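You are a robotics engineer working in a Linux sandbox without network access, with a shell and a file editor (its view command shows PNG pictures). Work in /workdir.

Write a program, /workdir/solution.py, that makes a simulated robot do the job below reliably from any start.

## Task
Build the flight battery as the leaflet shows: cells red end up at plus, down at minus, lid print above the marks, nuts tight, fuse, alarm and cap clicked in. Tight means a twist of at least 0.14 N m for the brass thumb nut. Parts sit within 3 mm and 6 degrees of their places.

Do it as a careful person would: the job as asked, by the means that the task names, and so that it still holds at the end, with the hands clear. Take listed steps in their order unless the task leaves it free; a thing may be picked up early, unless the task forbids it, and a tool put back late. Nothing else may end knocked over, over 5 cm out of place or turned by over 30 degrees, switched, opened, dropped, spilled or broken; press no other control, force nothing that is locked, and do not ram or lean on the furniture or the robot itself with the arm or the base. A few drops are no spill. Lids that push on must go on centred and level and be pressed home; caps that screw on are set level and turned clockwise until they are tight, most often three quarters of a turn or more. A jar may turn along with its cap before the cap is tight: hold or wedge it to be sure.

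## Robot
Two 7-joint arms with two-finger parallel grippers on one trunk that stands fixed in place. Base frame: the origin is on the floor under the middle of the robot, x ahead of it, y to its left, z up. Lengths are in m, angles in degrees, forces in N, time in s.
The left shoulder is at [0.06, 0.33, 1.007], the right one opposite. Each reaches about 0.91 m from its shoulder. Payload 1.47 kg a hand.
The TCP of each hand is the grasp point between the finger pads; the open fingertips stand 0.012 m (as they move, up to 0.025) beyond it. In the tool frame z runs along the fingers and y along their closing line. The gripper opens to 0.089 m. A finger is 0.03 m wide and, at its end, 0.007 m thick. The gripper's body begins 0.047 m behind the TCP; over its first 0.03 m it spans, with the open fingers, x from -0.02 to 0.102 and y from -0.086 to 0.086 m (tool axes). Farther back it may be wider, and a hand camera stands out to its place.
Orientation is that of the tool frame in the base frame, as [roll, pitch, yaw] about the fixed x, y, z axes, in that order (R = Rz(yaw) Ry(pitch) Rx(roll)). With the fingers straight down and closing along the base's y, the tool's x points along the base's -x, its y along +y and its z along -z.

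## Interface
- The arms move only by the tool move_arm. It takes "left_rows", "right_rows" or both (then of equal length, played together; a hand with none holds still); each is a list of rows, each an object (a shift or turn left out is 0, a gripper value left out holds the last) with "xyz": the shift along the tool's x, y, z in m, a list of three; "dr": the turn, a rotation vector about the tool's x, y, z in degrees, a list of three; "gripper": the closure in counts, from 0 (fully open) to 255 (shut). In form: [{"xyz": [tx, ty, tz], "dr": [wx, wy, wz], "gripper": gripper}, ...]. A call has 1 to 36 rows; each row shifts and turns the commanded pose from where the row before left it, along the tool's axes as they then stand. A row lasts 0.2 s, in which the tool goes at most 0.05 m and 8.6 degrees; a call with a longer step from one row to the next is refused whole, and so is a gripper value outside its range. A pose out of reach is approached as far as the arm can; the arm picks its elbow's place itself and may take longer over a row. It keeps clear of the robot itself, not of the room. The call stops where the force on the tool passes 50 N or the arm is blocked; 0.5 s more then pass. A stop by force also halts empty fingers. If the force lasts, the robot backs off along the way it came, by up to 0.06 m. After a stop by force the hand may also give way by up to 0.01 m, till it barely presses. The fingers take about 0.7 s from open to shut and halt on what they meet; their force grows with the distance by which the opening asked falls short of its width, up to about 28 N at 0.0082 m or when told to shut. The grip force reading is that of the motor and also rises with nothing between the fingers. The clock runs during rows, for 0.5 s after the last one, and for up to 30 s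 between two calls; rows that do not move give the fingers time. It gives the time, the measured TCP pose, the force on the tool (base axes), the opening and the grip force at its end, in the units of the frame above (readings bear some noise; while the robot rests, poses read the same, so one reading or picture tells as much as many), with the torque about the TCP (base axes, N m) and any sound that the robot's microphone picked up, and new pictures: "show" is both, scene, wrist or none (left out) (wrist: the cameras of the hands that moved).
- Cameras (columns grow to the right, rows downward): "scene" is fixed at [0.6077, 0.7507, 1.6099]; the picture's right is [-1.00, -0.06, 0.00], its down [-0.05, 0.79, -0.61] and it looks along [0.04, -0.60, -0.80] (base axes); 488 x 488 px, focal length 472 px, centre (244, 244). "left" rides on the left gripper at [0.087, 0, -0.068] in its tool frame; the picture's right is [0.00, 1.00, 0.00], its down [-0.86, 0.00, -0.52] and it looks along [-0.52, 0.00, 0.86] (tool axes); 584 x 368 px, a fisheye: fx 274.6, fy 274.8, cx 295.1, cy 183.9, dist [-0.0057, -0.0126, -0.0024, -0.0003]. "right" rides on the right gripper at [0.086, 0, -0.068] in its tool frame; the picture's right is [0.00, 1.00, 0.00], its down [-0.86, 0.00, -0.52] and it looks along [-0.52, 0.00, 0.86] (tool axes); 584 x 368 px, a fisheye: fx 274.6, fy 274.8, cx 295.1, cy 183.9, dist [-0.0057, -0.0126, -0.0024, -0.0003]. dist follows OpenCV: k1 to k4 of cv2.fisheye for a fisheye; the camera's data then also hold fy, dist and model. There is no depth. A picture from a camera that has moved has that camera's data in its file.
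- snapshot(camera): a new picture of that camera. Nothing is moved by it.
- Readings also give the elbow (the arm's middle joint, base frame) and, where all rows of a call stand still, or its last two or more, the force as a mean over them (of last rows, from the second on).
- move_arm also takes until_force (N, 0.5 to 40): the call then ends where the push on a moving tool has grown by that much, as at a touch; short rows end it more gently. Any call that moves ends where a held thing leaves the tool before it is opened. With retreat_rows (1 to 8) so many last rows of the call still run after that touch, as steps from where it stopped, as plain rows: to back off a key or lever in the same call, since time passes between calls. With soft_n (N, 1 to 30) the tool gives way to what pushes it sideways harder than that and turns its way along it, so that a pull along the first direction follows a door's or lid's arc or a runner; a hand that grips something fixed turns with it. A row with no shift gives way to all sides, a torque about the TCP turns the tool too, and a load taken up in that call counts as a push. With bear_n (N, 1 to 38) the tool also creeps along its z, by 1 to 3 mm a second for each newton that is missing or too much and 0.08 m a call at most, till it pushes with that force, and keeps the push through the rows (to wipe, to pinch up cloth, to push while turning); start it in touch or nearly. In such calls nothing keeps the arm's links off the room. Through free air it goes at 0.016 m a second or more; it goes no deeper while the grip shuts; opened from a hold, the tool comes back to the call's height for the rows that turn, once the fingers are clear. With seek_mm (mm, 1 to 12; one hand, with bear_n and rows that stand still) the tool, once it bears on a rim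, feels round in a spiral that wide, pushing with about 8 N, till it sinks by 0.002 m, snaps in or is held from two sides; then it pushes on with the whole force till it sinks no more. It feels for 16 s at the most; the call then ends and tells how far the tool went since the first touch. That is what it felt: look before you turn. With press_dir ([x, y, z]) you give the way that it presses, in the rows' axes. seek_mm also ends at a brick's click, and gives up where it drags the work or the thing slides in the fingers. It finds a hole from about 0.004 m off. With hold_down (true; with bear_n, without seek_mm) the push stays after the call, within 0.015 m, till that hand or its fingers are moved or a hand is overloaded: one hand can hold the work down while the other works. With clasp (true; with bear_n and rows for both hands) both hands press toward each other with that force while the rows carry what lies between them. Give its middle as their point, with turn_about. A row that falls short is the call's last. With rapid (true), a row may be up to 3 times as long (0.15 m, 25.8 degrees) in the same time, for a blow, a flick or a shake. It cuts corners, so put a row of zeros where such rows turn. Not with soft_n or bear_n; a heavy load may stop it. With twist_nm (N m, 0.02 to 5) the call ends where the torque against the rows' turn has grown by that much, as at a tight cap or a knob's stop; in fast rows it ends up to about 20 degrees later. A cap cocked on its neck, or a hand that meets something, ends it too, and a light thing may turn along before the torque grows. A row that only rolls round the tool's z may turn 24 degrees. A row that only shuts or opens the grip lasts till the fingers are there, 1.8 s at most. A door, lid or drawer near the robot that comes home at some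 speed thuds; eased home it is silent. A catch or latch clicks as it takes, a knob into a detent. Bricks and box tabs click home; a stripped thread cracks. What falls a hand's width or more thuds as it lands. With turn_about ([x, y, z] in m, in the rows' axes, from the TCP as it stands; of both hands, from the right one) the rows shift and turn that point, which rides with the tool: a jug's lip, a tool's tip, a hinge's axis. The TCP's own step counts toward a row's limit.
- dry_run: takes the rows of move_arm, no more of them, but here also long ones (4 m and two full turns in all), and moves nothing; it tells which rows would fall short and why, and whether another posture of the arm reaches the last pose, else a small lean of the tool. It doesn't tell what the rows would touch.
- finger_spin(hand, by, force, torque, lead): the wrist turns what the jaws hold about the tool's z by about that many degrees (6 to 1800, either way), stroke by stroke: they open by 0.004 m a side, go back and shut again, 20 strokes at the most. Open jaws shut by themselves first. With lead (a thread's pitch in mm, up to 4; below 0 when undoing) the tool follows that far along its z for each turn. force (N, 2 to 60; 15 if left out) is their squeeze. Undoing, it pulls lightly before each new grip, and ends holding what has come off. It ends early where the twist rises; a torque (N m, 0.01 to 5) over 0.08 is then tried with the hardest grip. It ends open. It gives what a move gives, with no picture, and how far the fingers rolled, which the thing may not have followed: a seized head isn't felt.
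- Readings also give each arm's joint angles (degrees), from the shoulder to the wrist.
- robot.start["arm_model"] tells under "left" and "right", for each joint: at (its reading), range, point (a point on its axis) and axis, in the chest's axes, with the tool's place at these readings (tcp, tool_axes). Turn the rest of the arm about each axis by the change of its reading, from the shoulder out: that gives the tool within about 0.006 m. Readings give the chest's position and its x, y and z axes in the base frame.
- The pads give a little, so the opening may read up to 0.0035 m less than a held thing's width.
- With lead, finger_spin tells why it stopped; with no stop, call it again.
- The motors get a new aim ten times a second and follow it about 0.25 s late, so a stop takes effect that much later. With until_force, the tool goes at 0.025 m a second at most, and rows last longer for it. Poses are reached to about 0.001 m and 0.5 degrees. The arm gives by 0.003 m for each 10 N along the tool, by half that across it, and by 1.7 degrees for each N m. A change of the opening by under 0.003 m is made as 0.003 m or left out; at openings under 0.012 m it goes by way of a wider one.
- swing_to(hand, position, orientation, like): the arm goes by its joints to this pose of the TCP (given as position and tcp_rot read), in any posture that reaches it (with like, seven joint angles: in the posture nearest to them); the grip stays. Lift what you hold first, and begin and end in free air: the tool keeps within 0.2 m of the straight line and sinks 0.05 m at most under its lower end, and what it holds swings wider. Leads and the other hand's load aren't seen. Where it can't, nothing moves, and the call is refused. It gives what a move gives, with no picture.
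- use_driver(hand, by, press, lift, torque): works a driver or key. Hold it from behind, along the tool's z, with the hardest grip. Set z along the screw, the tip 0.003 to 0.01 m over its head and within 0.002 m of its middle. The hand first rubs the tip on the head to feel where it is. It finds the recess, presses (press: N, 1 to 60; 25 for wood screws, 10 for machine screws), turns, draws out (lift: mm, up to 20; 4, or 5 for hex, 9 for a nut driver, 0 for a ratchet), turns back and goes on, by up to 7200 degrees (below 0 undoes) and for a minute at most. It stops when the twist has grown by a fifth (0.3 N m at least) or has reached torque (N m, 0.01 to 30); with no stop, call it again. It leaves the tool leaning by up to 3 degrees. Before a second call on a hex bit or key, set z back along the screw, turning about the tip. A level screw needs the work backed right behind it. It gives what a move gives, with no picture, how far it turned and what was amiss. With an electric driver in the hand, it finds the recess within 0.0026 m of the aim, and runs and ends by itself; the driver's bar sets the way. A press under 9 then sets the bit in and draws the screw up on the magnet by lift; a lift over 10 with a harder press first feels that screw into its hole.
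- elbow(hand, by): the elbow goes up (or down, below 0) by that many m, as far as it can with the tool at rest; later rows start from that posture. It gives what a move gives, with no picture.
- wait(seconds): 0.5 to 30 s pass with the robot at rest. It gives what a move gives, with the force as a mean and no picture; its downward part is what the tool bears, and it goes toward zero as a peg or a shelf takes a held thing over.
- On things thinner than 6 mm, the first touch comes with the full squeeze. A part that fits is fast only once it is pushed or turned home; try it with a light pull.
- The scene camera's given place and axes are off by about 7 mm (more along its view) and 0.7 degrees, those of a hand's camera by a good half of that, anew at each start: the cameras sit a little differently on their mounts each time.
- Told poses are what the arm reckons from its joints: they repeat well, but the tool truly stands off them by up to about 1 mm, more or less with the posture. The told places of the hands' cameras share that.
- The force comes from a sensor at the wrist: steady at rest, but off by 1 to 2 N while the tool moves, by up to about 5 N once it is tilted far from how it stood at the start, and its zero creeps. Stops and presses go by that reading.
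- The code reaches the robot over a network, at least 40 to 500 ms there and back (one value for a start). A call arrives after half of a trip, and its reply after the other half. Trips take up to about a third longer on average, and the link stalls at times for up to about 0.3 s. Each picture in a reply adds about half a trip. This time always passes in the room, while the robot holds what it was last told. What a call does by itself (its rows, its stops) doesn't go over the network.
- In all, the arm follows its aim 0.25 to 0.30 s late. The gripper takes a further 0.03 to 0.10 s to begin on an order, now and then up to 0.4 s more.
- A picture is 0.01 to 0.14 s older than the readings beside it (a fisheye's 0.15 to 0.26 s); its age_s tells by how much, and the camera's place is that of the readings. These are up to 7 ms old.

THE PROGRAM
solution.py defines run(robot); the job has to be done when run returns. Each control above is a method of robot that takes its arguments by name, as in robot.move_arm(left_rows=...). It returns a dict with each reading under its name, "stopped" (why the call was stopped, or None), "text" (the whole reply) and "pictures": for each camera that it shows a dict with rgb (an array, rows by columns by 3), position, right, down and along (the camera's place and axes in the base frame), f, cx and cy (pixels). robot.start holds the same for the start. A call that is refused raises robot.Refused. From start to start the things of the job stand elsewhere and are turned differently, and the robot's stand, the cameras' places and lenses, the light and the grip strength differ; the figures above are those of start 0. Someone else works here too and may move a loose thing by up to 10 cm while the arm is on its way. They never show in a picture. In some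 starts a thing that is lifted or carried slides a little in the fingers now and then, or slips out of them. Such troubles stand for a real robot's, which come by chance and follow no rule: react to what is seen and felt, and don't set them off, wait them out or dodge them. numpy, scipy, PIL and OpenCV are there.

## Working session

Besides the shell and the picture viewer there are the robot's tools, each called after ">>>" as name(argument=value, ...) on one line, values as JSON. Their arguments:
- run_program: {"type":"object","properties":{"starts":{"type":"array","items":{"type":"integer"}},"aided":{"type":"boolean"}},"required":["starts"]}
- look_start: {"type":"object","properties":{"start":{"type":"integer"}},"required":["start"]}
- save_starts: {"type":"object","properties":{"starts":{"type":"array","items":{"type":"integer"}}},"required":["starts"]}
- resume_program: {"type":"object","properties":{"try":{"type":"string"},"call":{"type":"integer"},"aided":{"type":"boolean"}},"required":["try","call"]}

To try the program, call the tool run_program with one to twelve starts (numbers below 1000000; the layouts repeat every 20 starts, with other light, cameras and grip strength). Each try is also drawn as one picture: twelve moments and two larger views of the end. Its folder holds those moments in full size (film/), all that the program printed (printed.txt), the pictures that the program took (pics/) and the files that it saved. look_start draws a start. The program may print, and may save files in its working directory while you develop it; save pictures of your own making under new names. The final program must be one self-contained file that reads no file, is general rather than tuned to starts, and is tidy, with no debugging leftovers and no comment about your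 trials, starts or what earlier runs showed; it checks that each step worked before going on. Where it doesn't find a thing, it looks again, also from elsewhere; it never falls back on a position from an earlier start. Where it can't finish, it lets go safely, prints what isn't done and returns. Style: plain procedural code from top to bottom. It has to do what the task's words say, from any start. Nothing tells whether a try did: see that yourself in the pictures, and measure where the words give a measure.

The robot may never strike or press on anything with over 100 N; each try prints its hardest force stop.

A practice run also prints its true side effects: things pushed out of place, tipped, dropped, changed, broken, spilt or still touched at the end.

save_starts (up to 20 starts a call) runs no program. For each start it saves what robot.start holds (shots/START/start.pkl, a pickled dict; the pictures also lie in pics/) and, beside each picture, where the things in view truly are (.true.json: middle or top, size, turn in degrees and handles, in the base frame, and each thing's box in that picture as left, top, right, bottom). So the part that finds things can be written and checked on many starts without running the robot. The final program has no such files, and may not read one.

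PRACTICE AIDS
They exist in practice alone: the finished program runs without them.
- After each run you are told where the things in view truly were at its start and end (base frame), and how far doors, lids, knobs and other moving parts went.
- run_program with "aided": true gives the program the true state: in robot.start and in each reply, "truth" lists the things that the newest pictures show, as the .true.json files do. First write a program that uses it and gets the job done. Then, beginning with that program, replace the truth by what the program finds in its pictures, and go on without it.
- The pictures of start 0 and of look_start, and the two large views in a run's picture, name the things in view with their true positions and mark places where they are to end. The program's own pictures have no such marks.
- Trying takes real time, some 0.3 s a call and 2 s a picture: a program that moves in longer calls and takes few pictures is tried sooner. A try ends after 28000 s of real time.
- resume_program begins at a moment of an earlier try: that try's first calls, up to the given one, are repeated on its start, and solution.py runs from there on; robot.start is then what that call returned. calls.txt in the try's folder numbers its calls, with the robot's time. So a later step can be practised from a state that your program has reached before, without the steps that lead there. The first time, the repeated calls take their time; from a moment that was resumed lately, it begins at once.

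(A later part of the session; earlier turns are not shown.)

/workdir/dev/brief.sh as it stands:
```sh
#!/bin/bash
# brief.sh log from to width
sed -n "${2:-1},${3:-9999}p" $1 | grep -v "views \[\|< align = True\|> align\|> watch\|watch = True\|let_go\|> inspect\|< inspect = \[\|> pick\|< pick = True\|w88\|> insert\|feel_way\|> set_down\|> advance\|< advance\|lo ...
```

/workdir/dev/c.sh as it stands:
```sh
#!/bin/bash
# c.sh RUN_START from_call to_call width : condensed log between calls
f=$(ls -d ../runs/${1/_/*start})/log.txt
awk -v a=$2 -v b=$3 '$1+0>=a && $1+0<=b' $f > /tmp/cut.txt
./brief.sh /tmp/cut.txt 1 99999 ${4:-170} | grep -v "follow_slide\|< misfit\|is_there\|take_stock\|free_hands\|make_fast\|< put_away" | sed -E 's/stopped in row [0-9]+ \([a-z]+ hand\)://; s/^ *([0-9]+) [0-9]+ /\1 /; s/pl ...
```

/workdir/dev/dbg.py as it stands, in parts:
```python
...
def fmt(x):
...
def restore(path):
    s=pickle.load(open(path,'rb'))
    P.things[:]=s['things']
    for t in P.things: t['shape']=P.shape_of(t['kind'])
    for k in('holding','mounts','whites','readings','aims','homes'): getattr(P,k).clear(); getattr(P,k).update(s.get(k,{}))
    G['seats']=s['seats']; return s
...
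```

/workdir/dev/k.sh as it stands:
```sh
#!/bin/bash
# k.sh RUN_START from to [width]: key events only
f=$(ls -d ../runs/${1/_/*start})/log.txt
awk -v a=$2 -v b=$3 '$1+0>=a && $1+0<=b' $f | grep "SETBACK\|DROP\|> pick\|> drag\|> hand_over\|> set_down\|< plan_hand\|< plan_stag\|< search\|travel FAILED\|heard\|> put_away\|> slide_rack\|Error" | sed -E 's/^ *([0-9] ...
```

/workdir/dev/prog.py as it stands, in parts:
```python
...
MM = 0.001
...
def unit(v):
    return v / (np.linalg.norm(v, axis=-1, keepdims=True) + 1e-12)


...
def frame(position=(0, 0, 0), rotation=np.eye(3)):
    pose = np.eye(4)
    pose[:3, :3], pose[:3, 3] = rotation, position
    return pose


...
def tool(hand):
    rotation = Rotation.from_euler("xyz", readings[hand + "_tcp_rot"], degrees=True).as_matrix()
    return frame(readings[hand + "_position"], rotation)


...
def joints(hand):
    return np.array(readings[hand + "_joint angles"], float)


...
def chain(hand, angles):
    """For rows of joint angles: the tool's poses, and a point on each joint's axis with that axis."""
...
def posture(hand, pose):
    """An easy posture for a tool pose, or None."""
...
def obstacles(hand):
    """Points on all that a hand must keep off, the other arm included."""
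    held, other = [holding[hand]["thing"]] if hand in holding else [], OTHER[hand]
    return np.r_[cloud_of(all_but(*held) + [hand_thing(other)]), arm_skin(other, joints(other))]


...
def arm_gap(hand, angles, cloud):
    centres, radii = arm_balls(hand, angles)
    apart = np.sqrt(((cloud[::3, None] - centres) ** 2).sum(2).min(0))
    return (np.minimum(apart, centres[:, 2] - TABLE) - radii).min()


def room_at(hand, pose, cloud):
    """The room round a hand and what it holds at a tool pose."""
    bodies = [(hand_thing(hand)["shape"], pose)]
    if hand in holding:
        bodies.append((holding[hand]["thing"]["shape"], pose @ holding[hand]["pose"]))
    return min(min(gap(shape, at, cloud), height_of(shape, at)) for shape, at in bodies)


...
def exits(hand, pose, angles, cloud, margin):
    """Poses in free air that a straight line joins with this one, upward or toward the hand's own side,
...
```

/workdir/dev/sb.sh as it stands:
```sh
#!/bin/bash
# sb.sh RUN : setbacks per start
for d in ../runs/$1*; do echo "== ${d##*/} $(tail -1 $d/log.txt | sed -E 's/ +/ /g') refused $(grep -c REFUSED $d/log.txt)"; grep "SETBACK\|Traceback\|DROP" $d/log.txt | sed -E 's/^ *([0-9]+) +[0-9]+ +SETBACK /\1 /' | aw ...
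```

>>> run_program(starts=[409,410,411,413,414,415,416,417,418,419])

```text
start 409: the program ran to its end; ended at 2379 s after 1333 calls; force stops 0; side effects: none; picture: runs/034_start409/film.png
truly, at the start (base frame, m): pack base middle [0.69, 0.041, 0.8], turned -136.0 degrees; blue cell middle [0.667, 0.501, 0.775], turned -67.0 degrees; blue cell middle [0.62, 0.284, 0.783], turned -80.0 degrees; blue cell middle [0.683, 0.296, 0.783], turned -80.0 degrees; blue cell middle [0.673, 0.355, 0.783], turned -80.0 degrees; blue cell middle [0.63, 0.225, 0.783], turned -80.0 degrees; blue cell middle [0.694, 0.237, 0.783], turned -80.0 degrees; side panel middle [0.773, 0.313, 0.793], turned -80.0 degrees; side panel middle [0.842, 0.325, 0.793], turned -80.0 degrees; cell grid middle [0.695, -0.291, 0.76], turned -91.0 degrees; copper link middle [0.527, 0.074, 0.748], turned -36.0 degrees; copper link middle [0.621, -0.434, 0.745], turned 2.0 degrees; copper link middle [0.766, -0.072, 0.748], turned -9.0 degrees; pack lid middle [0.76, -0.292, 0.758], turned -91.0 degrees; brass thumb nut middle [0.524, -0.052, 0.747], turned -52.0 degrees; brass thumb nut middle [0.504, -0.362, 0.755], turned 119.0 degrees
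truly, at the end (base frame, m): pack base middle [0.61, -0.001, 0.8], turned -90.0 degrees; blue cell middle [0.61, -0.064, 0.781], turned -79.0 degrees; side panel middle [0.594, -0.001, 0.791], turned -90.0 degrees; side panel middle [0.626, 0.0, 0.791], turned -90.0 degrees; cell grid middle [0.61, -0.001, 0.823], turned -90.0 degrees; pack lid middle [0.61, -0.001, 0.846], turned -90.0 degrees; brass thumb nut middle [0.611, -0.09, 0.855], turned -81.0 degrees; brass thumb nut middle [0.61, 0.088, 0.855], turned -17.0 degrees; blade fuse middle [0.61, 0.04, 0.862], turned 90.0 degrees; voltage alarm middle [0.61, -0.001, 0.864], turned 90.0 degrees; dust cap middle [0.61, -0.04, 0.861], turned 90.0 degrees; fittings board middle [0.645, -0.29, 0.748], turned -91.0 degrees; cell rack middle [0.727, 0.304, 0.755], turned -80.0 degrees

start 410: the program ran to its end; ended at 2331 s after 1244 calls; force stops 0; side effects: none; picture: runs/034_start410/film.png
truly, at the start (base frame, m): pack base middle [0.681, -0.031, 0.8], turned -176.0 degrees; blue cell middle [0.524, 0.228, 0.775], turned -39.0 degrees; blue cell middle [0.62, 0.212, 0.783], turned -74.0 degrees; blue cell middle [0.682, 0.231, 0.783], turned -74.0 degrees; blue cell middle [0.666, 0.288, 0.783], turned -74.0 degrees; blue cell middle [0.606, 0.15, 0.783], turned 46.0 degrees; blue cell middle [0.699, 0.173, 0.783], turned -74.0 degrees; side panel middle [0.77, 0.256, 0.793], turned -74.0 degrees; side panel middle [0.837, 0.275, 0.793], turned -74.0 degrees; cell grid middle [0.719, -0.256, 0.76], turned -86.0 degrees; copper link middle [0.846, -0.024, 0.748], turned 134.0 degrees; copper link middle [0.889, -0.252, 0.748], turned 37.0 degrees; copper link middle [0.591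, -0.502, 0.748], turned 160.0 degrees; pack lid middle [0.771, -0.248, 0.758], turned -86.0 degrees; brass thumb nut middle [0.548, -0.252, 0.755], turned 150.0 degrees; brass thumb nut middle [0.575, -0.351, 0.755], turned -3.0 degrees
truly, at the end (base frame, m): pack base middle [0.596, -0.015, 0.8], turned -100.0 degrees; side panel middle [0.612, -0.019, 0.791], turned -100.0 degrees; side panel middle [0.581, -0.012, 0.791], turned -100.0 degrees; cell grid middle [0.596, -0.015, 0.823], turned -100.0 degrees; pack lid middle [0.596, -0.015, 0.846], turned -100.0 degrees; brass thumb nut middle [0.612, 0.073, 0.855], turned 72.0 degrees; brass thumb nut middle [0.581, -0.103, 0.855], turned 18.0 degrees; blade fuse middle [0.603, 0.025, 0.862], turned 80.0 degrees; voltage alarm middle [0.596, -0.015, 0.864], turned 80.0 degrees; dust cap middle [0.589, -0.053, 0.861], turned 79.0 degrees; fittings board middle [0.672, -0.258, 0.748], turned -87.0 degrees

start 411: the program ran to its end; ended at 2527 s after 1548 calls; force stops 0; side effects: none; picture: runs/034_start411/film.png
truly, at the start (base frame, m): pack base middle [0.684, -0.04, 0.8], turned 12.0 degrees; blue cell middle [0.511, 0.325, 0.775], turned 117.0 degrees; blue cell middle [0.555, 0.173, 0.783], turned -88.0 degrees; blue cell middle [0.62, 0.175, 0.783], turned -88.0 degrees; blue cell middle [0.618, 0.235, 0.783], turned -88.0 degrees; blue cell middle [0.557, 0.113, 0.783], turned -88.0 degrees; blue cell middle [0.622, 0.115, 0.783], turned -88.0 degrees; side panel middle [0.711, 0.178, 0.793], turned -88.0 degrees; side panel middle [0.781, 0.18, 0.793], turned -88.0 degrees; cell grid middle [0.77, -0.286, 0.76], turned -89.0 degrees; copper link middle [0.53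, 0.017, 0.748], turned 30.0 degrees; copper link middle [0.536, -0.11, 0.748], turned 5.0 degrees; copper link middle [0.507, -0.236, 0.748], turned 106.0 degrees; pack lid middle [0.895, -0.337, 0.75], turned 90.0 degrees; brass thumb nut middle [0.608, -0.323, 0.755], turned -87.0 degrees; brass thumb nut middle [0.512, -0.394, 0.747], turned -45.0 degrees
truly, at the end (base frame, m): pack base middle [0.626, -0.044, 0.8], turned 90.0 degrees; blue cell middle [0.627, -0.107, 0.781], turned 86.0 degrees; side panel middle [0.642, -0.044, 0.791], turned -90.0 degrees; side panel middle [0.61, -0.044, 0.791], turned -90.0 degrees; cell grid middle [0.627, -0.043, 0.823], turned -90.0 degrees; pack lid middle [0.627, -0.044, 0.846], turned 90.0 degrees; brass thumb nut middle [0.627, -0.133, 0.855], turned 141.0 degrees; brass thumb nut middle [0.626, 0.045, 0.855], turned -15.0 degrees; blade fuse middle [0.627, -0.085, 0.862], turned 90.0 degrees; voltage alarm middle [0.627, -0.044, 0.864], turned 90.0 degrees; dust cap middle [0.627, -0.005, 0.861], turned -90.0 degrees; fittings board middle [0.719, -0.285, 0.748], turned -90.0 degrees

start 413: the program ran to its end; ended at 2437 s after 1362 calls; force stops 0; side effects: none; picture: runs/034_start413/film.png
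truly, at the start (base frame, m): pack base middle [0.696, 0.075, 0.8], turned 108.0 degrees; blue cell middle [0.544, 0.368, 0.775], turned 131.0 degrees; blue cell middle [0.626, 0.348, 0.783], turned -87.0 degrees; blue cell middle [0.73, 0.344, 0.783], turned 132.0 degrees; blue cell middle [0.687, 0.411, 0.783], turned -87.0 degrees; blue cell middle [0.526, 0.289, 0.775], turned -31.0 degrees; blue cell middle [0.694, 0.291, 0.783], turned -87.0 degrees; side panel middle [0.781, 0.356, 0.793], turned -87.0 degrees; side panel middle [0.851, 0.36, 0.793], turned -87.0 degrees; cell grid middle [0.516, -0.154, 0.752], turned 93.0 degrees; copper link middle [0.728, -0.12, 0.756], turned -119.0 degrees; copper link middle [0.532, 0.059, 0.748], turned -86.0 degrees; copper link middle [0.557, -0.441, 0.748], turned -32.0 degrees; pack lid middle [0.829, -0.247, 0.758], turned -97.0 degrees; brass thumb nut middle [0.61, -0.161, 0.755], turned -180.0 degrees; brass thumb nut middle [0.524, -0.305, 0.747], turned -71.0 degrees
truly, at the end (base frame, m): pack base middle [0.608, 0.014, 0.8], turned 91.0 degrees; blue cell middle [0.609, -0.048, 0.781], turned -30.0 degrees; side panel middle [0.592, 0.014, 0.791], turned -89.0 degrees; side panel middle [0.624, 0.014, 0.791], turned -89.0 degrees; cell grid middle [0.609, 0.015, 0.823], turned 91.0 degrees; pack lid middle [0.609, 0.014, 0.846], turned 91.0 degrees; brass thumb nut middle [0.609, -0.075, 0.855], turned 84.0 degrees; brass thumb nut middle [0.607, 0.103, 0.855], turned -20.0 degrees; blade fuse middle [0.609, -0.027, 0.863], turned 91.0 degrees; voltage alarm middle [0.609, 0.014, 0.864], turned 90.0 degrees; dust cap middle [0.608, 0.053, 0.861], turned 90.0 degrees; cell rack middle [0.735,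 0.355, 0.755], turned -87.0 degrees

start 414: the program ran to its end; ended at 2426 s after 1396 calls; force stops 0; side effects: none; picture: runs/034_start414/film.png
truly, at the start (base frame, m): pack base middle [0.587, 0.012, 0.8], turned -89.0 degrees; blue cell middle [0.521, 0.503, 0.775], turned 35.0 degrees; blue cell middle [0.62, 0.406, 0.783], turned -102.0 degrees; blue cell middle [0.683, 0.392, 0.783], turned -102.0 degrees; blue cell middle [0.696, 0.451, 0.783], turned -102.0 degrees; blue cell middle [0.607, 0.347, 0.783], turned -102.0 degrees; blue cell middle [0.671, 0.334, 0.783], turned -102.0 degrees; side panel middle [0.772, 0.373, 0.793], turned -102.0 degrees; side panel middle [0.841, 0.358, 0.793], turned -102.0 degrees; cell grid middle [0.697, 0.025, 0.752], turned 61.0 degrees; copper link middle [0.593, -0.359, 0.756], turned -128.0 degrees; copper link middle [0.729, -0.377, 0.756], turned -165.0 degrees; copper link middle [0.607, -0.437, 0.748], turned -118.0 degrees; pack lid middle [0.845, -0.283, 0.758], turned -70.0 degrees; brass thumb nut middle [0.519, -0.208, 0.747], turned 121.0 degrees; brass thumb nut middle [0.518, -0.344, 0.747], turned 145.0 degrees
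truly, at the end (base frame, m): pack base middle [0.582, 0.001, 0.8], turned -89.0 degrees; side panel middle [0.598, 0.001, 0.791], turned -89.0 degrees; side panel middle [0.566, 0.001, 0.791], turned -89.0 degrees; cell grid middle [0.581, 0.001, 0.823], turned 91.0 degrees; pack lid middle [0.582, 0.002, 0.846], turned -89.0 degrees; brass thumb nut middle [0.58, 0.09, 0.855], turned 73.0 degrees; brass thumb nut middle [0.584, -0.088, 0.855], turned 177.0 degrees; blade fuse middle [0.581, 0.043, 0.863], turned 91.0 degrees; voltage alarm middle [0.582, 0.002, 0.864], turned 91.0 degrees; dust cap middle [0.582, -0.037, 0.861], turned 91.0 degrees; cell rack middle [0.728, 0.382, 0.755], turned -102.0 degrees; fittings board middle [0.698, -0.253, 0.748], turned -92.0 degrees

start 415: the program ran to its end; ended at 2625 s after 1288 calls; force stops 0; side effects: none; picture: runs/034_start415/film.png
truly, at the start (base frame, m): pack base middle [0.653, -0.015, 0.8], turned 170.0 degrees; blue cell middle [0.515, 0.333, 0.75], turned -72.0 degrees; blue cell middle [0.619, 0.255, 0.783], turned -75.0 degrees; blue cell middle [0.705, 0.289, 0.783], turned 99.0 degrees; blue cell middle [0.666, 0.33, 0.783], turned -75.0 degrees; blue cell middle [0.634, 0.197, 0.783], turned -75.0 degrees; blue cell middle [0.697, 0.213, 0.783], turned -75.0 degrees; side panel middle [0.769, 0.295, 0.793], turned -75.0 degrees; side panel middle [0.837, 0.312, 0.793], turned -75.0 degrees; cell grid middle [0.703, -0.429, 0.76], turned -88.0 degrees; copper link middle [0.733, -0.111, 0.748], turned -103.0 degrees; copper link middle [0.525, -0.294, 0.754], turned 17.0 degrees; copper link middle [0.708, -0.182, 0.748], turned 91.0 degrees; pack lid middle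 [0.795, -0.35, 0.758], turned -90.0 degrees; brass thumb nut middle [0.592, -0.112, 0.747], turned 57.0 degrees; brass thumb nut middle [0.56, -0.39, 0.755], turned 180.0 degrees
truly, at the end (base frame, m): pack base middle [0.609, 0.029, 0.8], turned 88.0 degrees; blue cell middle [0.607, -0.033, 0.781], turned -47.0 degrees; side panel middle [0.593, 0.031, 0.791], turned -92.0 degrees; side panel middle [0.625, 0.029, 0.791], turned -92.0 degrees; cell grid middle [0.61, 0.029, 0.823], turned -92.0 degrees; pack lid middle [0.61, 0.029, 0.846], turned 88.0 degrees; brass thumb nut middle [0.613, 0.118, 0.855], turned 123.0 degrees; brass thumb nut middle [0.606, -0.06, 0.855], turned 84.0 degrees; blade fuse middle [0.608, -0.012, 0.862], turned 88.0 degrees; voltage alarm middle [0.61, 0.029, 0.864], turned 88.0 degrees; dust cap middle [0.611, 0.068, 0.861], turned 87.0 degrees; fittings board middle [0.681, -0.35, 0.748], turned -90.0 degrees

start 416: the program ran to its end; ended at 2093 s after 1216 calls; force stops 0; side effects: none; picture: runs/034_start416/film.png
truly, at the start (base frame, m): pack base middle [0.653, -0.07, 0.8], turned -75.0 degrees; blue cell middle [0.533, 0.379, 0.775], turned -165.0 degrees; blue cell middle [0.592, 0.233, 0.783], turned -91.0 degrees; blue cell middle [0.718, 0.249, 0.783], turned -71.0 degrees; blue cell middle [0.658, 0.292, 0.783], turned -91.0 degrees; blue cell middle [0.558, 0.18, 0.783], turned -36.0 degrees; blue cell middle [0.656, 0.172, 0.783], turned -91.0 degrees; side panel middle [0.748, 0.23, 0.793], turned -91.0 degrees; side panel middle [0.818, 0.229, 0.793], turned -91.0 degrees; cell grid middle [0.75, -0.213, 0.76], turned -100.0 degrees; copper link middle [0.591, -0.422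, 0.756], turned 22.0 degrees; copper link middle [0.536, -0.224, 0.753], turned 36.0 degrees; copper link middle [0.878, -0.31, 0.748], turned 117.0 degrees; pack lid middle [0.81, -0.333, 0.758], turned -92.0 degrees; brass thumb nut middle [0.576, -0.285, 0.755], turned 178.0 degrees; brass thumb nut middle [0.511, -0.377, 0.747], turned -15.0 degrees
truly, at the end (base frame, m): pack base middle [0.61, 0.002, 0.8], turned -91.0 degrees; blue cell middle [0.609, -0.06, 0.781], turned -77.0 degrees; side panel middle [0.594, 0.003, 0.791], turned -91.0 degrees; side panel middle [0.626, 0.002, 0.791], turned -91.0 degrees; cell grid middle [0.61, 0.002, 0.823], turned -91.0 degrees; pack lid middle [0.61, 0.002, 0.846], turned -91.0 degrees; brass thumb nut middle [0.612, 0.091, 0.855], turned 111.0 degrees; brass thumb nut middle [0.608, -0.087, 0.855], turned 14.0 degrees; blade fuse middle [0.611, 0.043, 0.862], turned 89.0 degrees; voltage alarm middle [0.61, 0.002, 0.864], turned 89.0 degrees; dust cap middle [0.609, -0.037, 0.861], turned 88.0 degrees; fittings board middle [0.698, -0.329, 0.748], turned -93.0 degrees

start 417: the program ran to its end; ended at 2276 s after 1325 calls; force stops 0; side effects: none; picture: runs/034_start417/film.png
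truly, at the start (base frame, m): pack base middle [0.656, -0.021, 0.8], turned -89.0 degrees; blue cell middle [0.597, 0.431, 0.775], turned 123.0 degrees; blue cell middle [0.602, 0.262, 0.783], turned -98.0 degrees; blue cell middle [0.728, 0.271, 0.783], turned 85.0 degrees; blue cell middle [0.675, 0.313, 0.783], turned -98.0 degrees; blue cell middle [0.594, 0.203, 0.783], turned -98.0 degrees; blue cell middle [0.658, 0.194, 0.783], turned -98.0 degrees; side panel middle [0.756, 0.241, 0.793], turned -98.0 degrees; side panel middle [0.826, 0.232, 0.793], turned -98.0 degrees; cell grid middle [0.802, -0.115, 0.757], turned -134.0 degrees; copper link middle [0.53, 0.075, 0.748], turned -73.0 degrees; copper link middle [0.504, -0.327, 0.748], turned 148.0 degrees; copper link middle [0.503, -0.192, 0.748], turned 58.0 degrees; pack lid middle [0.885, -0.296, 0.756], turned -8.0 degrees; brass thumb nut middle [0.578, -0.303, 0.755], turned -120.0 degrees; brass thumb nut middle [0.585, -0.377, 0.755], turned -52.0 degrees
truly, at the end (base frame, m): pack base middle [0.61, -0.001, 0.8], turned -91.0 degrees; blue cell middle [0.609, -0.064, 0.781], turned -68.0 degrees; side panel middle [0.594, -0.001, 0.791], turned -91.0 degrees; cell grid middle [0.609, -0.002, 0.823], turned -91.0 degrees; pack lid middle [0.61, -0.001, 0.846], turned -91.0 degrees; brass thumb nut middle [0.611, 0.088, 0.855], turned 180.0 degrees; brass thumb nut middle [0.609, -0.09, 0.855], turned -25.0 degrees; blade fuse middle [0.61, 0.04, 0.862], turned 89.0 degrees; voltage alarm middle [0.61, -0.001, 0.864], turned 89.0 degrees; dust cap middle [0.609, -0.04, 0.861], turned 89.0 degrees; fittings board middle [0.696, -0.302, 0.748], turned -85.0 degrees

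start 418: the program ran to its end; ended at 2664 s after 1472 calls; force stops 0; side effects: none; picture: runs/034_start418/film.png
truly, at the start (base frame, m): pack base middle [0.7, 0.149, 0.8], turned -19.0 degrees; blue cell middle [0.595, 0.479, 0.783], turned -165.0 degrees; blue cell middle [0.596, 0.376, 0.783], turned -90.0 degrees; blue cell middle [0.661, 0.376, 0.783], turned -90.0 degrees; blue cell middle [0.661, 0.436, 0.783], turned -90.0 degrees; blue cell middle [0.549, 0.195, 0.775], turned -142.0 degrees; blue cell middle [0.661, 0.316, 0.783], turned -90.0 degrees; side panel middle [0.752, 0.377, 0.793], turned -90.0 degrees; side panel middle [0.822, 0.377, 0.793], turned -90.0 degrees; cell grid middle [0.76, -0.399, 0.76], turned 101.0 degrees; copper link middle [0.601, 0.023, 0.748], turned 41.0 degrees; copper link middle [0.618, -0.088, 0.748], turned 45.0 degrees; copper link middle [0.783, 0.019, 0.748], turned -2.0 degrees; pack lid middle [0.829, -0.265, 0.758], turned -87.0 degrees; brass thumb nut middle [0.596, -0.116, 0.747], turned 71.0 degrees; brass thumb nut middle [0.498, -0.215, 0.747], turned -90.0 degrees
truly, at the end (base frame, m): pack base middle [0.596, 0.014, 0.8], turned 51.0 degrees; blue cell middle [0.557, -0.035, 0.781], turned -151.0 degrees; side panel middle [0.608, 0.003, 0.791], turned -129.0 degrees; side panel middle [0.584, 0.025, 0.791], turned -129.0 degrees; cell grid middle [0.596, 0.013, 0.823], turned 51.0 degrees; pack lid middle [0.596, 0.013, 0.846], turned 51.0 degrees; brass thumb nut middle [0.549, 0.118, 0.747], turned -4.0 degrees; brass thumb nut middle [0.539, -0.055, 0.857], turned -59.0 degrees; blade fuse middle [0.672, -0.372, 0.752], turned -120.0 degrees; voltage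 alarm middle [0.677, -0.244, 0.755], turned -161.0 degrees; dust cap middle [0.646, -0.275, 0.762], turned -87.0 degrees; cell rack middle [0.619, 0.377, 0.755], turned -90.0 degrees
Not done: it does not get any further. Still to fit: 1 fuse, 1 cap, 1 nut, 1 alarm.

start 419: the program ran to its end; ended at 2291 s after 1280 calls; force stops 0; side effects: none; picture: runs/034_start419/film.png
truly, at the start (base frame, m): pack base middle [0.679, -0.069, 0.8], turned 149.0 degrees; blue cell middle [0.619, 0.443, 0.75], turned 177.0 degrees; blue cell middle [0.611, 0.276, 0.783], turned -97.0 degrees; blue cell middle [0.71, 0.282, 0.783], turned -90.0 degrees; blue cell middle [0.683, 0.327, 0.783], turned -97.0 degrees; blue cell middle [0.523, 0.119, 0.775], turned 21.0 degrees; blue cell middle [0.668, 0.208, 0.783], turned -97.0 degrees; side panel middle [0.766, 0.256, 0.793], turned -97.0 degrees; side panel middle [0.835, 0.248, 0.793], turned -97.0 degrees; cell grid middle [0.717, -0.541, 0.759], turned 77.0 degrees; copper link middle [0.815, 0.062, 0.748], turned 135.0 degrees; copper link middle [0.505, -0.342, 0.748], turned -51.0 degrees; copper link middle [0.584, -0.466, 0.756], turned 151.0 degrees; pack lid middle [0.857, -0.358, 0.758], turned 5.0 degrees; brass thumb nut middle [0.55, -0.191, 0.747], turned -42.0 degrees; brass thumb nut middle [0.578, -0.405, 0.755], turned -123.0 degrees
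truly, at the end (base frame, m): pack base middle [0.61, 0.001, 0.8], turned 91.0 degrees; blue cell middle [0.611, -0.061, 0.781], turned 5.0 degrees; side panel middle [0.594, 0.0, 0.791], turned -89.0 degrees; side panel middle [0.626, 0.0, 0.791], turned -89.0 degrees; cell grid middle [0.611, 0.001, 0.823], turned 91.0 degrees; pack lid middle [0.611, 0.001, 0.846], turned 91.0 degrees; brass thumb nut middle [0.609, 0.09, 0.855], turned -5.0 degrees; brass thumb nut middle [0.612, -0.088, 0.855], turned 167.0 degrees; blade fuse middle [0.611, -0.04, 0.862], turned 91.0 degrees; voltage alarm middle [0.611, 0.001, 0.864], turned 91.0 degrees; dust cap middle [0.61, 0.04, 0.861], turned 91.0 degrees; fittings board middle [0.716, -0.387, 0.748], turned -104.0 degrees
```

```bash
cd /workdir/dev; ./sb.sh 034; ./k.sh 034_418 900 1500 170
```

```text
== 034_start409 1333 2379 END real 1661 cpu 218 mem 223 refused 0
78 pick the base slipped out of the fingers
== 034_start410 1244 2331 END real 1627 cpu 206 mem 235 refused 0
699 pick the lid slipped out of the fingers
== 034_start411 1548 2527 END real 1820 cpu 289 mem 242 refused 0
329 offer the cell slipped out of the fingers; 473 pick the cell slipped out of the fingers; 873 set_down the lid slipped out of the fingers; 956 pick the lid slipped out of the fingers
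== 034_start413 1362 2437 END real 1684 cpu 210 mem 230 refused 0
1141 inspect the alarm is not where it was
== 034_start414 1395 2426 END real 1738 cpu 265 mem 206 refused 1
328 offer the cell slipped out of the fingers x2
== 034_start415 1288 2625 END real 1715 cpu 214 mem 220 refused 0

== 034_start416 1216 2093 END real 1508 cpu 202 mem 201 refused 0

== 034_start417 1325 2276 END real 1621 cpu 224 mem 207 refused 0
317 offer the cell slipped out of the fingers
== 034_start418 1472 2664 END real 1692 cpu 324 mem 252 refused 0
949 grasp there is no clear way to the nut x8; 1402 grasp the nut is not where it was
== 034_start419 1280 2291 END real 1628 cpu 219 mem 217 refused 0
384 offer the cell slipped out of the fingers
903 < stage = plan(left c19 Y place lean 30) 7s
903 > pick(nut[ 596 -116 747] up[ 0. 0. -1.] yaw48 plan(left c19 Y place lean 30))
917 > set_down(left P[555 124 760. ] z[-0.77 -0.64 0. ] x[0. 0. 1.] 0.0300)
943 < stage = plan(left c18 Y place lean 30) 7s
943 > pick(nut[534 104 747] up[ 0. 0. -1.] yaw-168 plan(left c18 Y place lean 30))
948 travel FAILED left P[529. 94 817] z[ 0.43 0.75 -0 ] x[0.25 0.43 0.87]
949 travel FAILED left P[529. 94 847] z[ 0.43 0.75 -0 ] x[0.25 0.43 0.87]
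949 SETBACK grasp there is no clear way to the nut
995 < stage = plan(left c18 Y place lean 30) 6s
995 > pick(nut[534 104 747] up[-0. 0. -1.] yaw-168 plan(left c18 Y place lean 30))
1000 travel FAILED left P[528 94 817] z[ 0.43 0.75 -0 ] x[0.25 0.43 0.87]
1001 travel FAILED left P[528 94 847] z[ 0.43 0.75 -0 ] x[0.25 0.43 0.87]
1001 SETBACK grasp there is no clear way to the nut
1047 < stage = plan(left c20 Y place lean 30) 9s
1047 > pick(nut[534 104 747] up[ 0. 0. -1.] yaw145 plan(left c20 Y place lean 30))
1052 travel FAILED left P[528 94 817] z[ 0.43 0.75 -0 ] x[0.25 0.43 0.87]
1053 travel FAILED left P[528 94 847] z[ 0.43 0.75 -0 ] x[0.25 0.43 0.87]
1053 SETBACK grasp there is no clear way to the nut
1099 < stage = plan(left c20 Y place lean 30) 7s
1099 > pick(nut[534 104 747] up[ 0. 0. -1.] yaw145 plan(left c20 Y place lean 30))
1104 travel FAILED left P[528 94 817] z[ 0.43 0.75 -0 ] x[0.25 0.43 0.87]
1105 travel FAILED left P[528 94 847] z[ 0.43 0.75 -0 ] x[0.25 0.43 0.87]
1105 SETBACK grasp there is no clear way to the nut
1151 < stage = plan(left c21 Y place lean 30) 13s
1151 > pick(nut[534 104 747] up[-0. 0. -1.] yaw145 plan(left c21 Y place lean 30))
1156 travel FAILED left P[528 94 817] z[ 0.43 0.75 -0 ] x[0.25 0.43 0.87]
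1157 travel FAILED left P[528 94 847] z[ 0.43 0.75 -0 ] x[0.25 0.43 0.87]
1157 SETBACK grasp there is no clear way to the nut
1202 < stage = plan(left c21 Y place lean 30) 12s
1202 > pick(nut[534 104 747] up[ 0. -0. -1.] yaw13 plan(left c21 Y place lean 30))
1207 travel FAILED left P[528 94. 818] z[ 0.43 0.75 -0 ] x[0.25 0.43 0.87]
1208 travel FAILED left P[528 94. 848] z[ 0.43 0.75 -0 ] x[0.25 0.43 0.87]
1208 SETBACK grasp there is no clear way to the nut
1253 < stage = plan(left c23 Y place lean 30) 14s
1253 > pick(nut[534 104 747] up[ 0. -0. -1.] yaw13 plan(left c23 Y place lean 30))
1258 travel FAILED left P[528 94 817] z[ 0.43 0.75 -0 ] x[0.25 0.43 0.87]
1259 travel FAILED left P[528 94 847] z[ 0.43 0.75 -0 ] x[0.25 0.43 0.87]
1259 SETBACK grasp there is no clear way to the nut
1304 < stage = plan(left c23 Y place lean 30) 14s
1304 > pick(nut[534 104 747] up[-0. -0. -1.] yaw13 plan(left c23 Y place lean 30))
1309 travel FAILED left P[528 94. 818] z[ 0.43 0.75 -0 ] x[0.25 0.43 0.87]
1310 travel FAILED left P[528 94. 848] z[ 0.43 0.75 -0 ] x[0.25 0.43 0.87]
1310 SETBACK grasp there is no clear way to the nut
1355 < stage = plan(right c24 Y place lean 30) 14s
1355 > pick(nut[534 104 747] up[-0. 0. -1.] yaw121 plan(right c24 Y place lean 30))
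1370 > set_down(right P[576 173 760. ] z[0 0.87 0. ] x[ 0. 0. -1.] 0.0360)
1395 < search nut[591 172 749] up[ 1. -0.01 -0 ] yaw54 
1395 < stage = plan(left c6 Y place lean 18) 4s
1395 > pick(nut[591 172 750. ] up[ 1. -0.01 0. ] yaw-30 plan(left c6 Y place lean 18))
1402 SETBACK grasp the nut is not where it was
1445 < search nut[591 172 750] up[ 0.99 -0.02 -0.15] yaw51 
1445 < stage = plan(left c6 Y place lean 17) 3s
1445 > pick(nut[591 172 750. ] up[ 1. -0.01 0. ] yaw-31 plan(left c6 Y place lean 17))
1459 > set_down(left P[549 118 741] z[0 0.18 0.98] x[ 0.49 0.85 -0.21] 0.0360)
```

View /workdir/runs/034_start418/film.png

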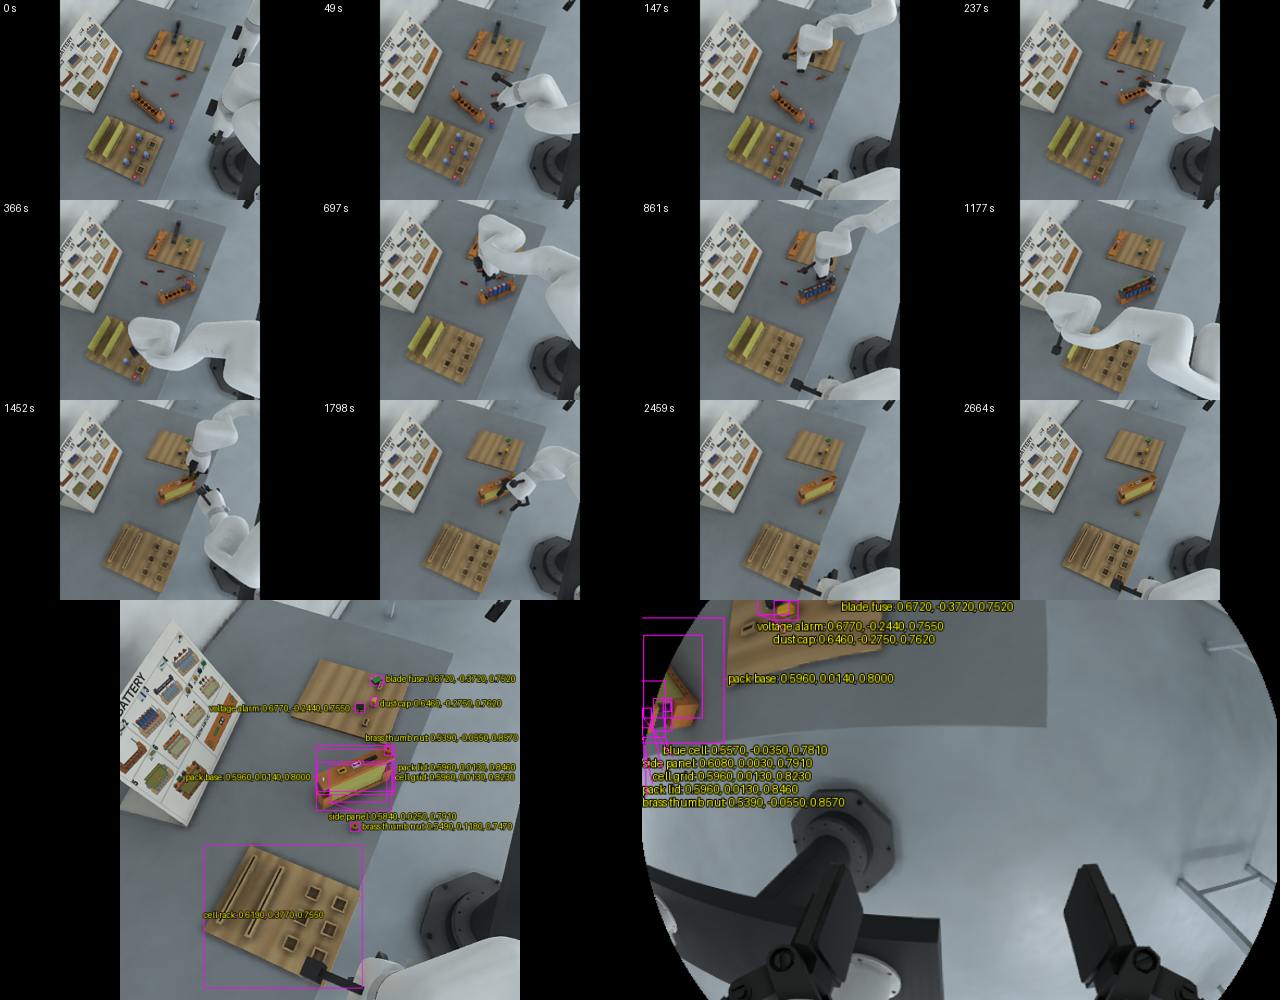

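```bash
cd /workdir/dev; ./c.sh 034_418 925 952 200 | tail -30; ls ../runs/034_start418/state09* | xargs -n1 basename | tr '\n' ' '; cat t9.py | head -40
```

```text
925 . left [565.1 132.9 777.1] F [-0.2,1.4,0.0] w19.4 
926 . left [565.5 133. 771.2] F [-0.3,1.3,0.1] w19.4 
927 . left [565.5 133. 771.2] F [-0.2,1.4,0.3] w29.5 
943 < pt(nut[534.8 104.2 747.5] up[0. 0. -1.] yaw-168.4 arr arr [0.0,0.0,0.043]) = None 
943 < pt(nut[534.8 104.2 747.5] up[0. 0. -1.] yaw-168.4 arr arr) = plan(left c18.7 Y place lean 30 open 25/36) 3s
943 < pt(nut[550. 150. 750.] up[1. -0.01 0.] yaw130.0 arr arr [0.0,0.0,0.043]) = None 
943 < pt(nut[550. 150. 750.] up[1. -0.01 0.] yaw130.0 arr arr) = plan(left c6.5 Y place lean 60 open 36/36) 3s
943 < plan_staging(nut[534.8 104.2 747.5] up[0. 0. -1.] yaw-168.4 [0.0,0.0,1.0] arr [0.0,0.0,0.043]) = plan(left c18.7 Y place lean 30 open 25/36) 7s
943 > grasp(nut[534.8 104.2 747.5] up[0. 0. -1.] yaw-168.4 plan(left c18.7 Y place lean 30 open 25/36))
948 travel FAILED left P[529. 94.3 817.2] z[0.43 0.75 -0.5] x[0.25 0.43 0.87]
949 travel FAILED left P[529. 94.3 847.2] z[0.43 0.75 -0.5] x[0.25 0.43 0.87]
949 SETBACK grasp there is no clear way to the nut
state0928.pkl state0949.pkl state0980.pkl # offline planning test
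from off import *
S0=pickle.load(open('/workdir/shots/0/start.pkl','rb'))
def load_things(n):
    things[:]=[new_thing(k,p) for k,p in pickle.load(open('cache/things%d.pkl'%n,'rb'))]
    find_leaflet(survey_views(n))
    readings.update({k:v for k,v in S0.items() if k!='pictures'})
def lean(p): return angle_between(-p[:3,2],Z)
def show(t,plan):
    if not plan: return 'NONE'
    g=plan['grip']; return 't%d '%(np.linalg.norm(turn_vector((t['pose']@plan['pick'])[:3,:3]@(plan['goal']@g['pose'])[:3,:3].T))/DEGREE)+'%s c%.1f %s lean %d>%d open %d/%d'%(plan['hand'][0],plan['cost'],'XYZ'[g['axis'].argmax()],lean(t['pose']@plan['pick']),lean(plan['goal']@g['pose']),(plan['opening']-g['width'])*500+.5,(plan['release']-g['width'])*500+.5)
if __name__=='__main__':
  for n in eval(sys.argv[1]):
    load_things(n); base=of_kind('base')[0]; out=[]; T=[]; T0=time.time()
    pose,way=site_for(base)
    for t in way:
        plan=plan_transfer(t,*staging_choices(t,Z,pose[:3,3],0.17)); out.append('clear %s %s'%(t['kind'],show(t,plan))); t['pose']=plan['goal'] if plan else frame()
    plan=plan_transfer(base,np.array([pose, pose @ frame(rotation=turn(Z, 180))]),np.zeros(2))
    out.append('base %s yaw %d %s'%(pose[:2,3].round(2),np.degrees(np.arctan2(pose[1,0],pose[0,0])),show(base,plan))); base['pose']=plan['goal'] if plan else pose; base['fitted']=None
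    for place in seats_of([1,0,1,0,1,0]):
        kind,up=place['kind'],place['pose'][2,:3]; t0=time.time()
        loose=[t for t in of_kind(kind) if 'fitted' not in t]
        t=min(loose,key=lambda thing: angle_between(thing["pose"][2, :3], up) / 100 + middle_of(thing)[0])
        goals = host_of(place)["pose"] @ place["pose"] @ symmetries(kind)
        s='%s(%.2f,%.2f,%d)'%(kind,*middle_of(t)[:2],angle_between(t['pose'][2,:3],up)); bad=False
        for k in range(4):
            plan=plan_transfer(t,goals,np.zeros(len(goals)),side_step(place)+(STATIONS[kind][0]+25)*MM*Z)
            if plan: s+=' '+show(t,plan); break
            bad=True
            plan=plan_staging(t,up,goals,side_step(place)+(STATIONS[kind][0]+25)*MM*Z); s+=' STAGE '+show(t,plan)+(' @%s'%plan['goal'][:2,3].round(2) if plan else '')
            if not plan: break
            r=plan['goal'][2,:3]; rest=max((X,Y,Z,-X,-Y,-Z),key=lambda a:a@r)
            t['pose']=plan['goal']@frame(rotation=turn_onto(rest,r)); t['pose']=shifted(t['pose'],-height_of(t['shape'],t['pose'])*Z)
        if not plan or plan['cost']>7 or s.count('STAGE')>1 or time.time()-t0>10: out.append(s+' %.0fs'%(time.time()-t0))
        T.append(kind[0]+s.split(' t')[-1].split()[0])
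        t['pose']=goals[0]; t['fitted']=place
    print(n,'%.0fs'%(time.time()-T0),' '.join(T),'\n  ','\n   '.join(out),flush=True)
```

```bash
cd /workdir/dev; cat > t39.py <<'EOF'
from t9 import *
import dbg, prog as P
np.set_printoptions(precision=3,suppress=True,linewidth=200)
s=dbg.restore('/workdir/runs/034_start418/state0949.pkl')
print(joints('left'),joints('right'),dbg.fmt(tool('left')))
z=unit(np.array([.43,.75,-.5])); x=unit(np.array([.25,.43,.866])); x=unit(x-z*(x@z))
goal=frame((.529,.0943,.8172),np.c_[x,np.cross(z,x),z])
hand='left'; cloud=obstacles(hand)
final=posture(hand,goal); print('final',final, room_at(hand,goal,cloud), arm_gap(hand,final,cloud))
margin = min(room_at(hand, tool(hand), cloud), room_at(hand, goal, cloud), 0.012) - 3 * MM
A=exits(hand,tool(hand),joints(hand),cloud,margin); B=exits(hand,goal,final,cloud,margin)
print(len(A),len(B))
for d,e,a in B: print(d,a)
for (_,r,f),(_,t,l) in product(A,B):
    count = int(np.abs(l - f).max() / 5) + 4
    path = np.linspace(f, l, count)
    print('%.2f %.2f'%(r[2,3],t[2,3]),min(room_at(hand,p,cloud) for p in chain(hand,path)[0]).round(3),np.round(min(arm_gap(hand,a,cloud) for a in path),3),end=' | ')
EOF
python3 t39.py
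```

```text
[ 48.3  35.6   0.4 102.1 -56.9  80.3 138.2] [-27.7 -24.9  -0.9 139.7   8.7  52.3 -33.1] P[525.8  92.3 841.4] z[ 0.43  0.76 -0.49] x[0.27 0.41 0.87]
final [ 48.052  38.103  -0.258 102.014 -57.284  77.632 141.158] -0.014964155613756067 0.04494245837964968
6 5
0.08999999999999997 [ 48.326  28.218   0.201 102.418 -55.732  83.407 133.505]
0.15000000000000002 [ 48.608  23.092   0.453 100.452 -55.055  87.821 127.92 ]
0.22000000000000008 [ 48.964  18.83    0.771  95.857 -54.867  93.418 121.028]
0.0894427190998213 [ 44.706  22.79   -1.925 119.729 -60.828  73.355 141.433]
0.17204650534058136 [ 42.118   7.518  -3.569 130.456 -62.801  73.215 136.028]
0.88 0.91 0.029 0.089 | 0.88 0.97 0.029 0.089 | 0.88 1.04 0.029 0.089 | 0.88 0.86 0.029 0.088 | 0.88 0.92 0.029 0.089 | Traceback (most recent call last):
  File "/workdir/dev/t39.py", line 17, in <module>
    print('%.2f %.2f'%(r[2,3],t[2,3]),min(room_at(hand,p,cloud) for p in chain(hand,path)[0]).round(3),np.round(min(arm_gap(hand,a,cloud) for a in path),3),end=' | ')
                                      ^^^^^^^^^^^^^^^^^^^^^^^^^^^^^^^^^^^^^^^^^^^^^^^^^^^^^^^^^^^^^
AttributeError: 'float' object has no attribute 'round'
```

```bash
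cd /workdir/dev; awk '$1+0>=943 && $1+0<=952' ../runs/034_start418/log.txt | cut -c1-260; grep -c "travel FAILED" ../runs/03[24]*/log.txt; grep -h "travel FAILED" -B1 ../runs/03[24]*/log.txt | grep -v "^--" | cut -c1-200 | grep -v "FAILED" | head -30
```

```text
 943 1687   views [(203, 'l')]
 943 1687  < inspect = [{},{},{}] 3s
 943 1687  < plan_transfer(nut[534.8 104.2 747.5] up[ 0.  0. -1.] yaw-168.4 m0.67 f0.87 arr arr [0.0, 0.0, 0.043]) = None 
 943 1687   < plan_transfer(nut[534.8 104.2 747.5] up[ 0.  0. -1.] yaw-168.4 m0.67 f0.87 arr arr) = plan(left c18.7 Y place lean 30 open 25/36) 3s
 943 1687   < plan_transfer(nut[550. 150. 750.] up[ 1.   -0.01  0.  ] yaw130.0 m0.67 f0.87 arr arr [0.0, 0.0, 0.043]) = None 
 943 1687   < plan_transfer(nut[550. 150. 750.] up[ 1.   -0.01  0.  ] yaw130.0 m0.67 f0.87 arr arr) = plan(left c6.5 Y place lean 60 open 36/36) 3s
 943 1687  < plan_staging(nut[534.8 104.2 747.5] up[ 0.  0. -1.] yaw-168.4 m0.67 f0.87 [0.0, 0.0, 1.0] arr [0.0, 0.0, 0.043]) = plan(left c18.7 Y place lean 30 open 25/36) 7s
 943 1687  > pick(nut[534.8 104.2 747.5] up[ 0.  0. -1.] yaw-168.4 m0.67 f0.87 plan(left c18.7 Y place lean 30 open 25/36))
 943 1687   > grasp(nut[534.8 104.2 747.5] up[ 0.  0. -1.] yaw-168.4 m0.67 f0.87 plan(left c18.7 Y place lean 30 open 25/36))
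 944 1687    . move_arm left [555.  114.6 854.4] F [1.1, 0.1, 0.4] T [-0.01, 0.19, 0.03] w88.9  
 948 1704    . move_arm left [532.3  96.4 822.8] F [2.0, 4.4, 9.0] T [-0.8, -0.37, 0.57] w88.9  
 948 1705    travel FAILED left P[529.   94.3 817.2] z[ 0.43  0.75 -0.5 ] x[0.25 0.43 0.87]
 949 1706    travel FAILED left P[529.   94.3 847.2] z[ 0.43  0.75 -0.5 ] x[0.25 0.43 0.87]
 949 1706    SETBACK grasp there is no clear way to the nut
 949 1706 > free_hands()
 952 1713 < free_hands = None 
 952 1713 > take_stock(0.0350)
../runs/032_start400/log.txt:4
../runs/032_start401/log.txt:5
../runs/032_start402/log.txt:0
../runs/032_start403/log.txt:0
../runs/032_start404/log.txt:0
../runs/032_start405/log.txt:0
../runs/032_start406/log.txt:0
../runs/032_start407/log.txt:0
../runs/032_start408/log.txt:1
../runs/032_start412/log.txt:0
../runs/034_start409/log.txt:1
../runs/034_start410/log.txt:0
../runs/034_start411/log.txt:1
../runs/034_start413/log.txt:0
../runs/034_start414/log.txt:2
../runs/034_start415/log.txt:0
../runs/034_start416/log.txt:0
../runs/034_start417/log.txt:0
../runs/034_start418/log.txt:16
../runs/034_start419/log.txt:2
 533  954    views [(122, 'l')]
 534  956    > watch(right seat(link [-50.   0.   5.]) P[-50.   0.   5.] z[ 0. -0.  1.] x[1. 0. 0.])
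   0    0 > free_hands()
 809 1239   > offer(right seat(lid [ 0.  0. 96.]) P[-0.  0. 96.] z[-0.  0.  1.] x[ 1.  0. -0.])
1234 2332  > grasp(rack[616.7 380.9 750. ] up[ 0. -0.  1.] yaw-84.6 m0.68 f0.61 plan(left c0.1 X place lean 0 open 47/47) [])
   0    0 > free_hands()
 330  481  . move_arm left [618.6 236.6 909.9] F [0.0, -0.7, -0.1] T [0.09, 0.01, 0.0] w12.1 stopped in row 1 (left hand): the held thing left the tool; the commanded pose is now the measured one 
 328  502 > free_hands()
 522  821    views [(108, 'r')]
 948 1704    . move_arm left [532.3  96.4 822.8] F [2.0, 4.4, 9.0] T [-0.8, -0.37, 0.57] w88.9  
1000 1795    . move_arm left [531.4  97.8 822.6] F [1.7, 4.4, 8.7] T [-0.76, -0.33, 0.58] w88.9  
1052 1890    . move_arm left [531.9  97.6 822.1] F [1.7, 4.7, 9.2] T [-0.84, -0.35, 0.56] w88.9  
1104 1980    . move_arm left [531.6  96.8 822.5] F [2.4, 4.0, 8.9] T [-0.74, -0.29, 0.65] w88.9  
1156 2079    . move_arm left [531.2  96.4 822.2] F [1.5, 3.9, 8.9] T [-0.8, -0.31, 0.51] w88.9  
1207 2173    . move_arm left [530.5  97.  823. ] F [1.8, 4.0, 7.3] T [-0.61, -0.25, 0.6] w88.6  
1258 2271    . move_arm left [531.9  97.2 822.2] F [1.8, 5.0, 8.5] T [-0.8, -0.38, 0.56] w88.9  
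1309 2367    . move_arm left [530.9  97.1 822.9] F [0.9, 4.6, 7.7] T [-0.7, -0.35, 0.47] w88.6  
   0    0 > free_hands()
 384  598 > free_hands()
```

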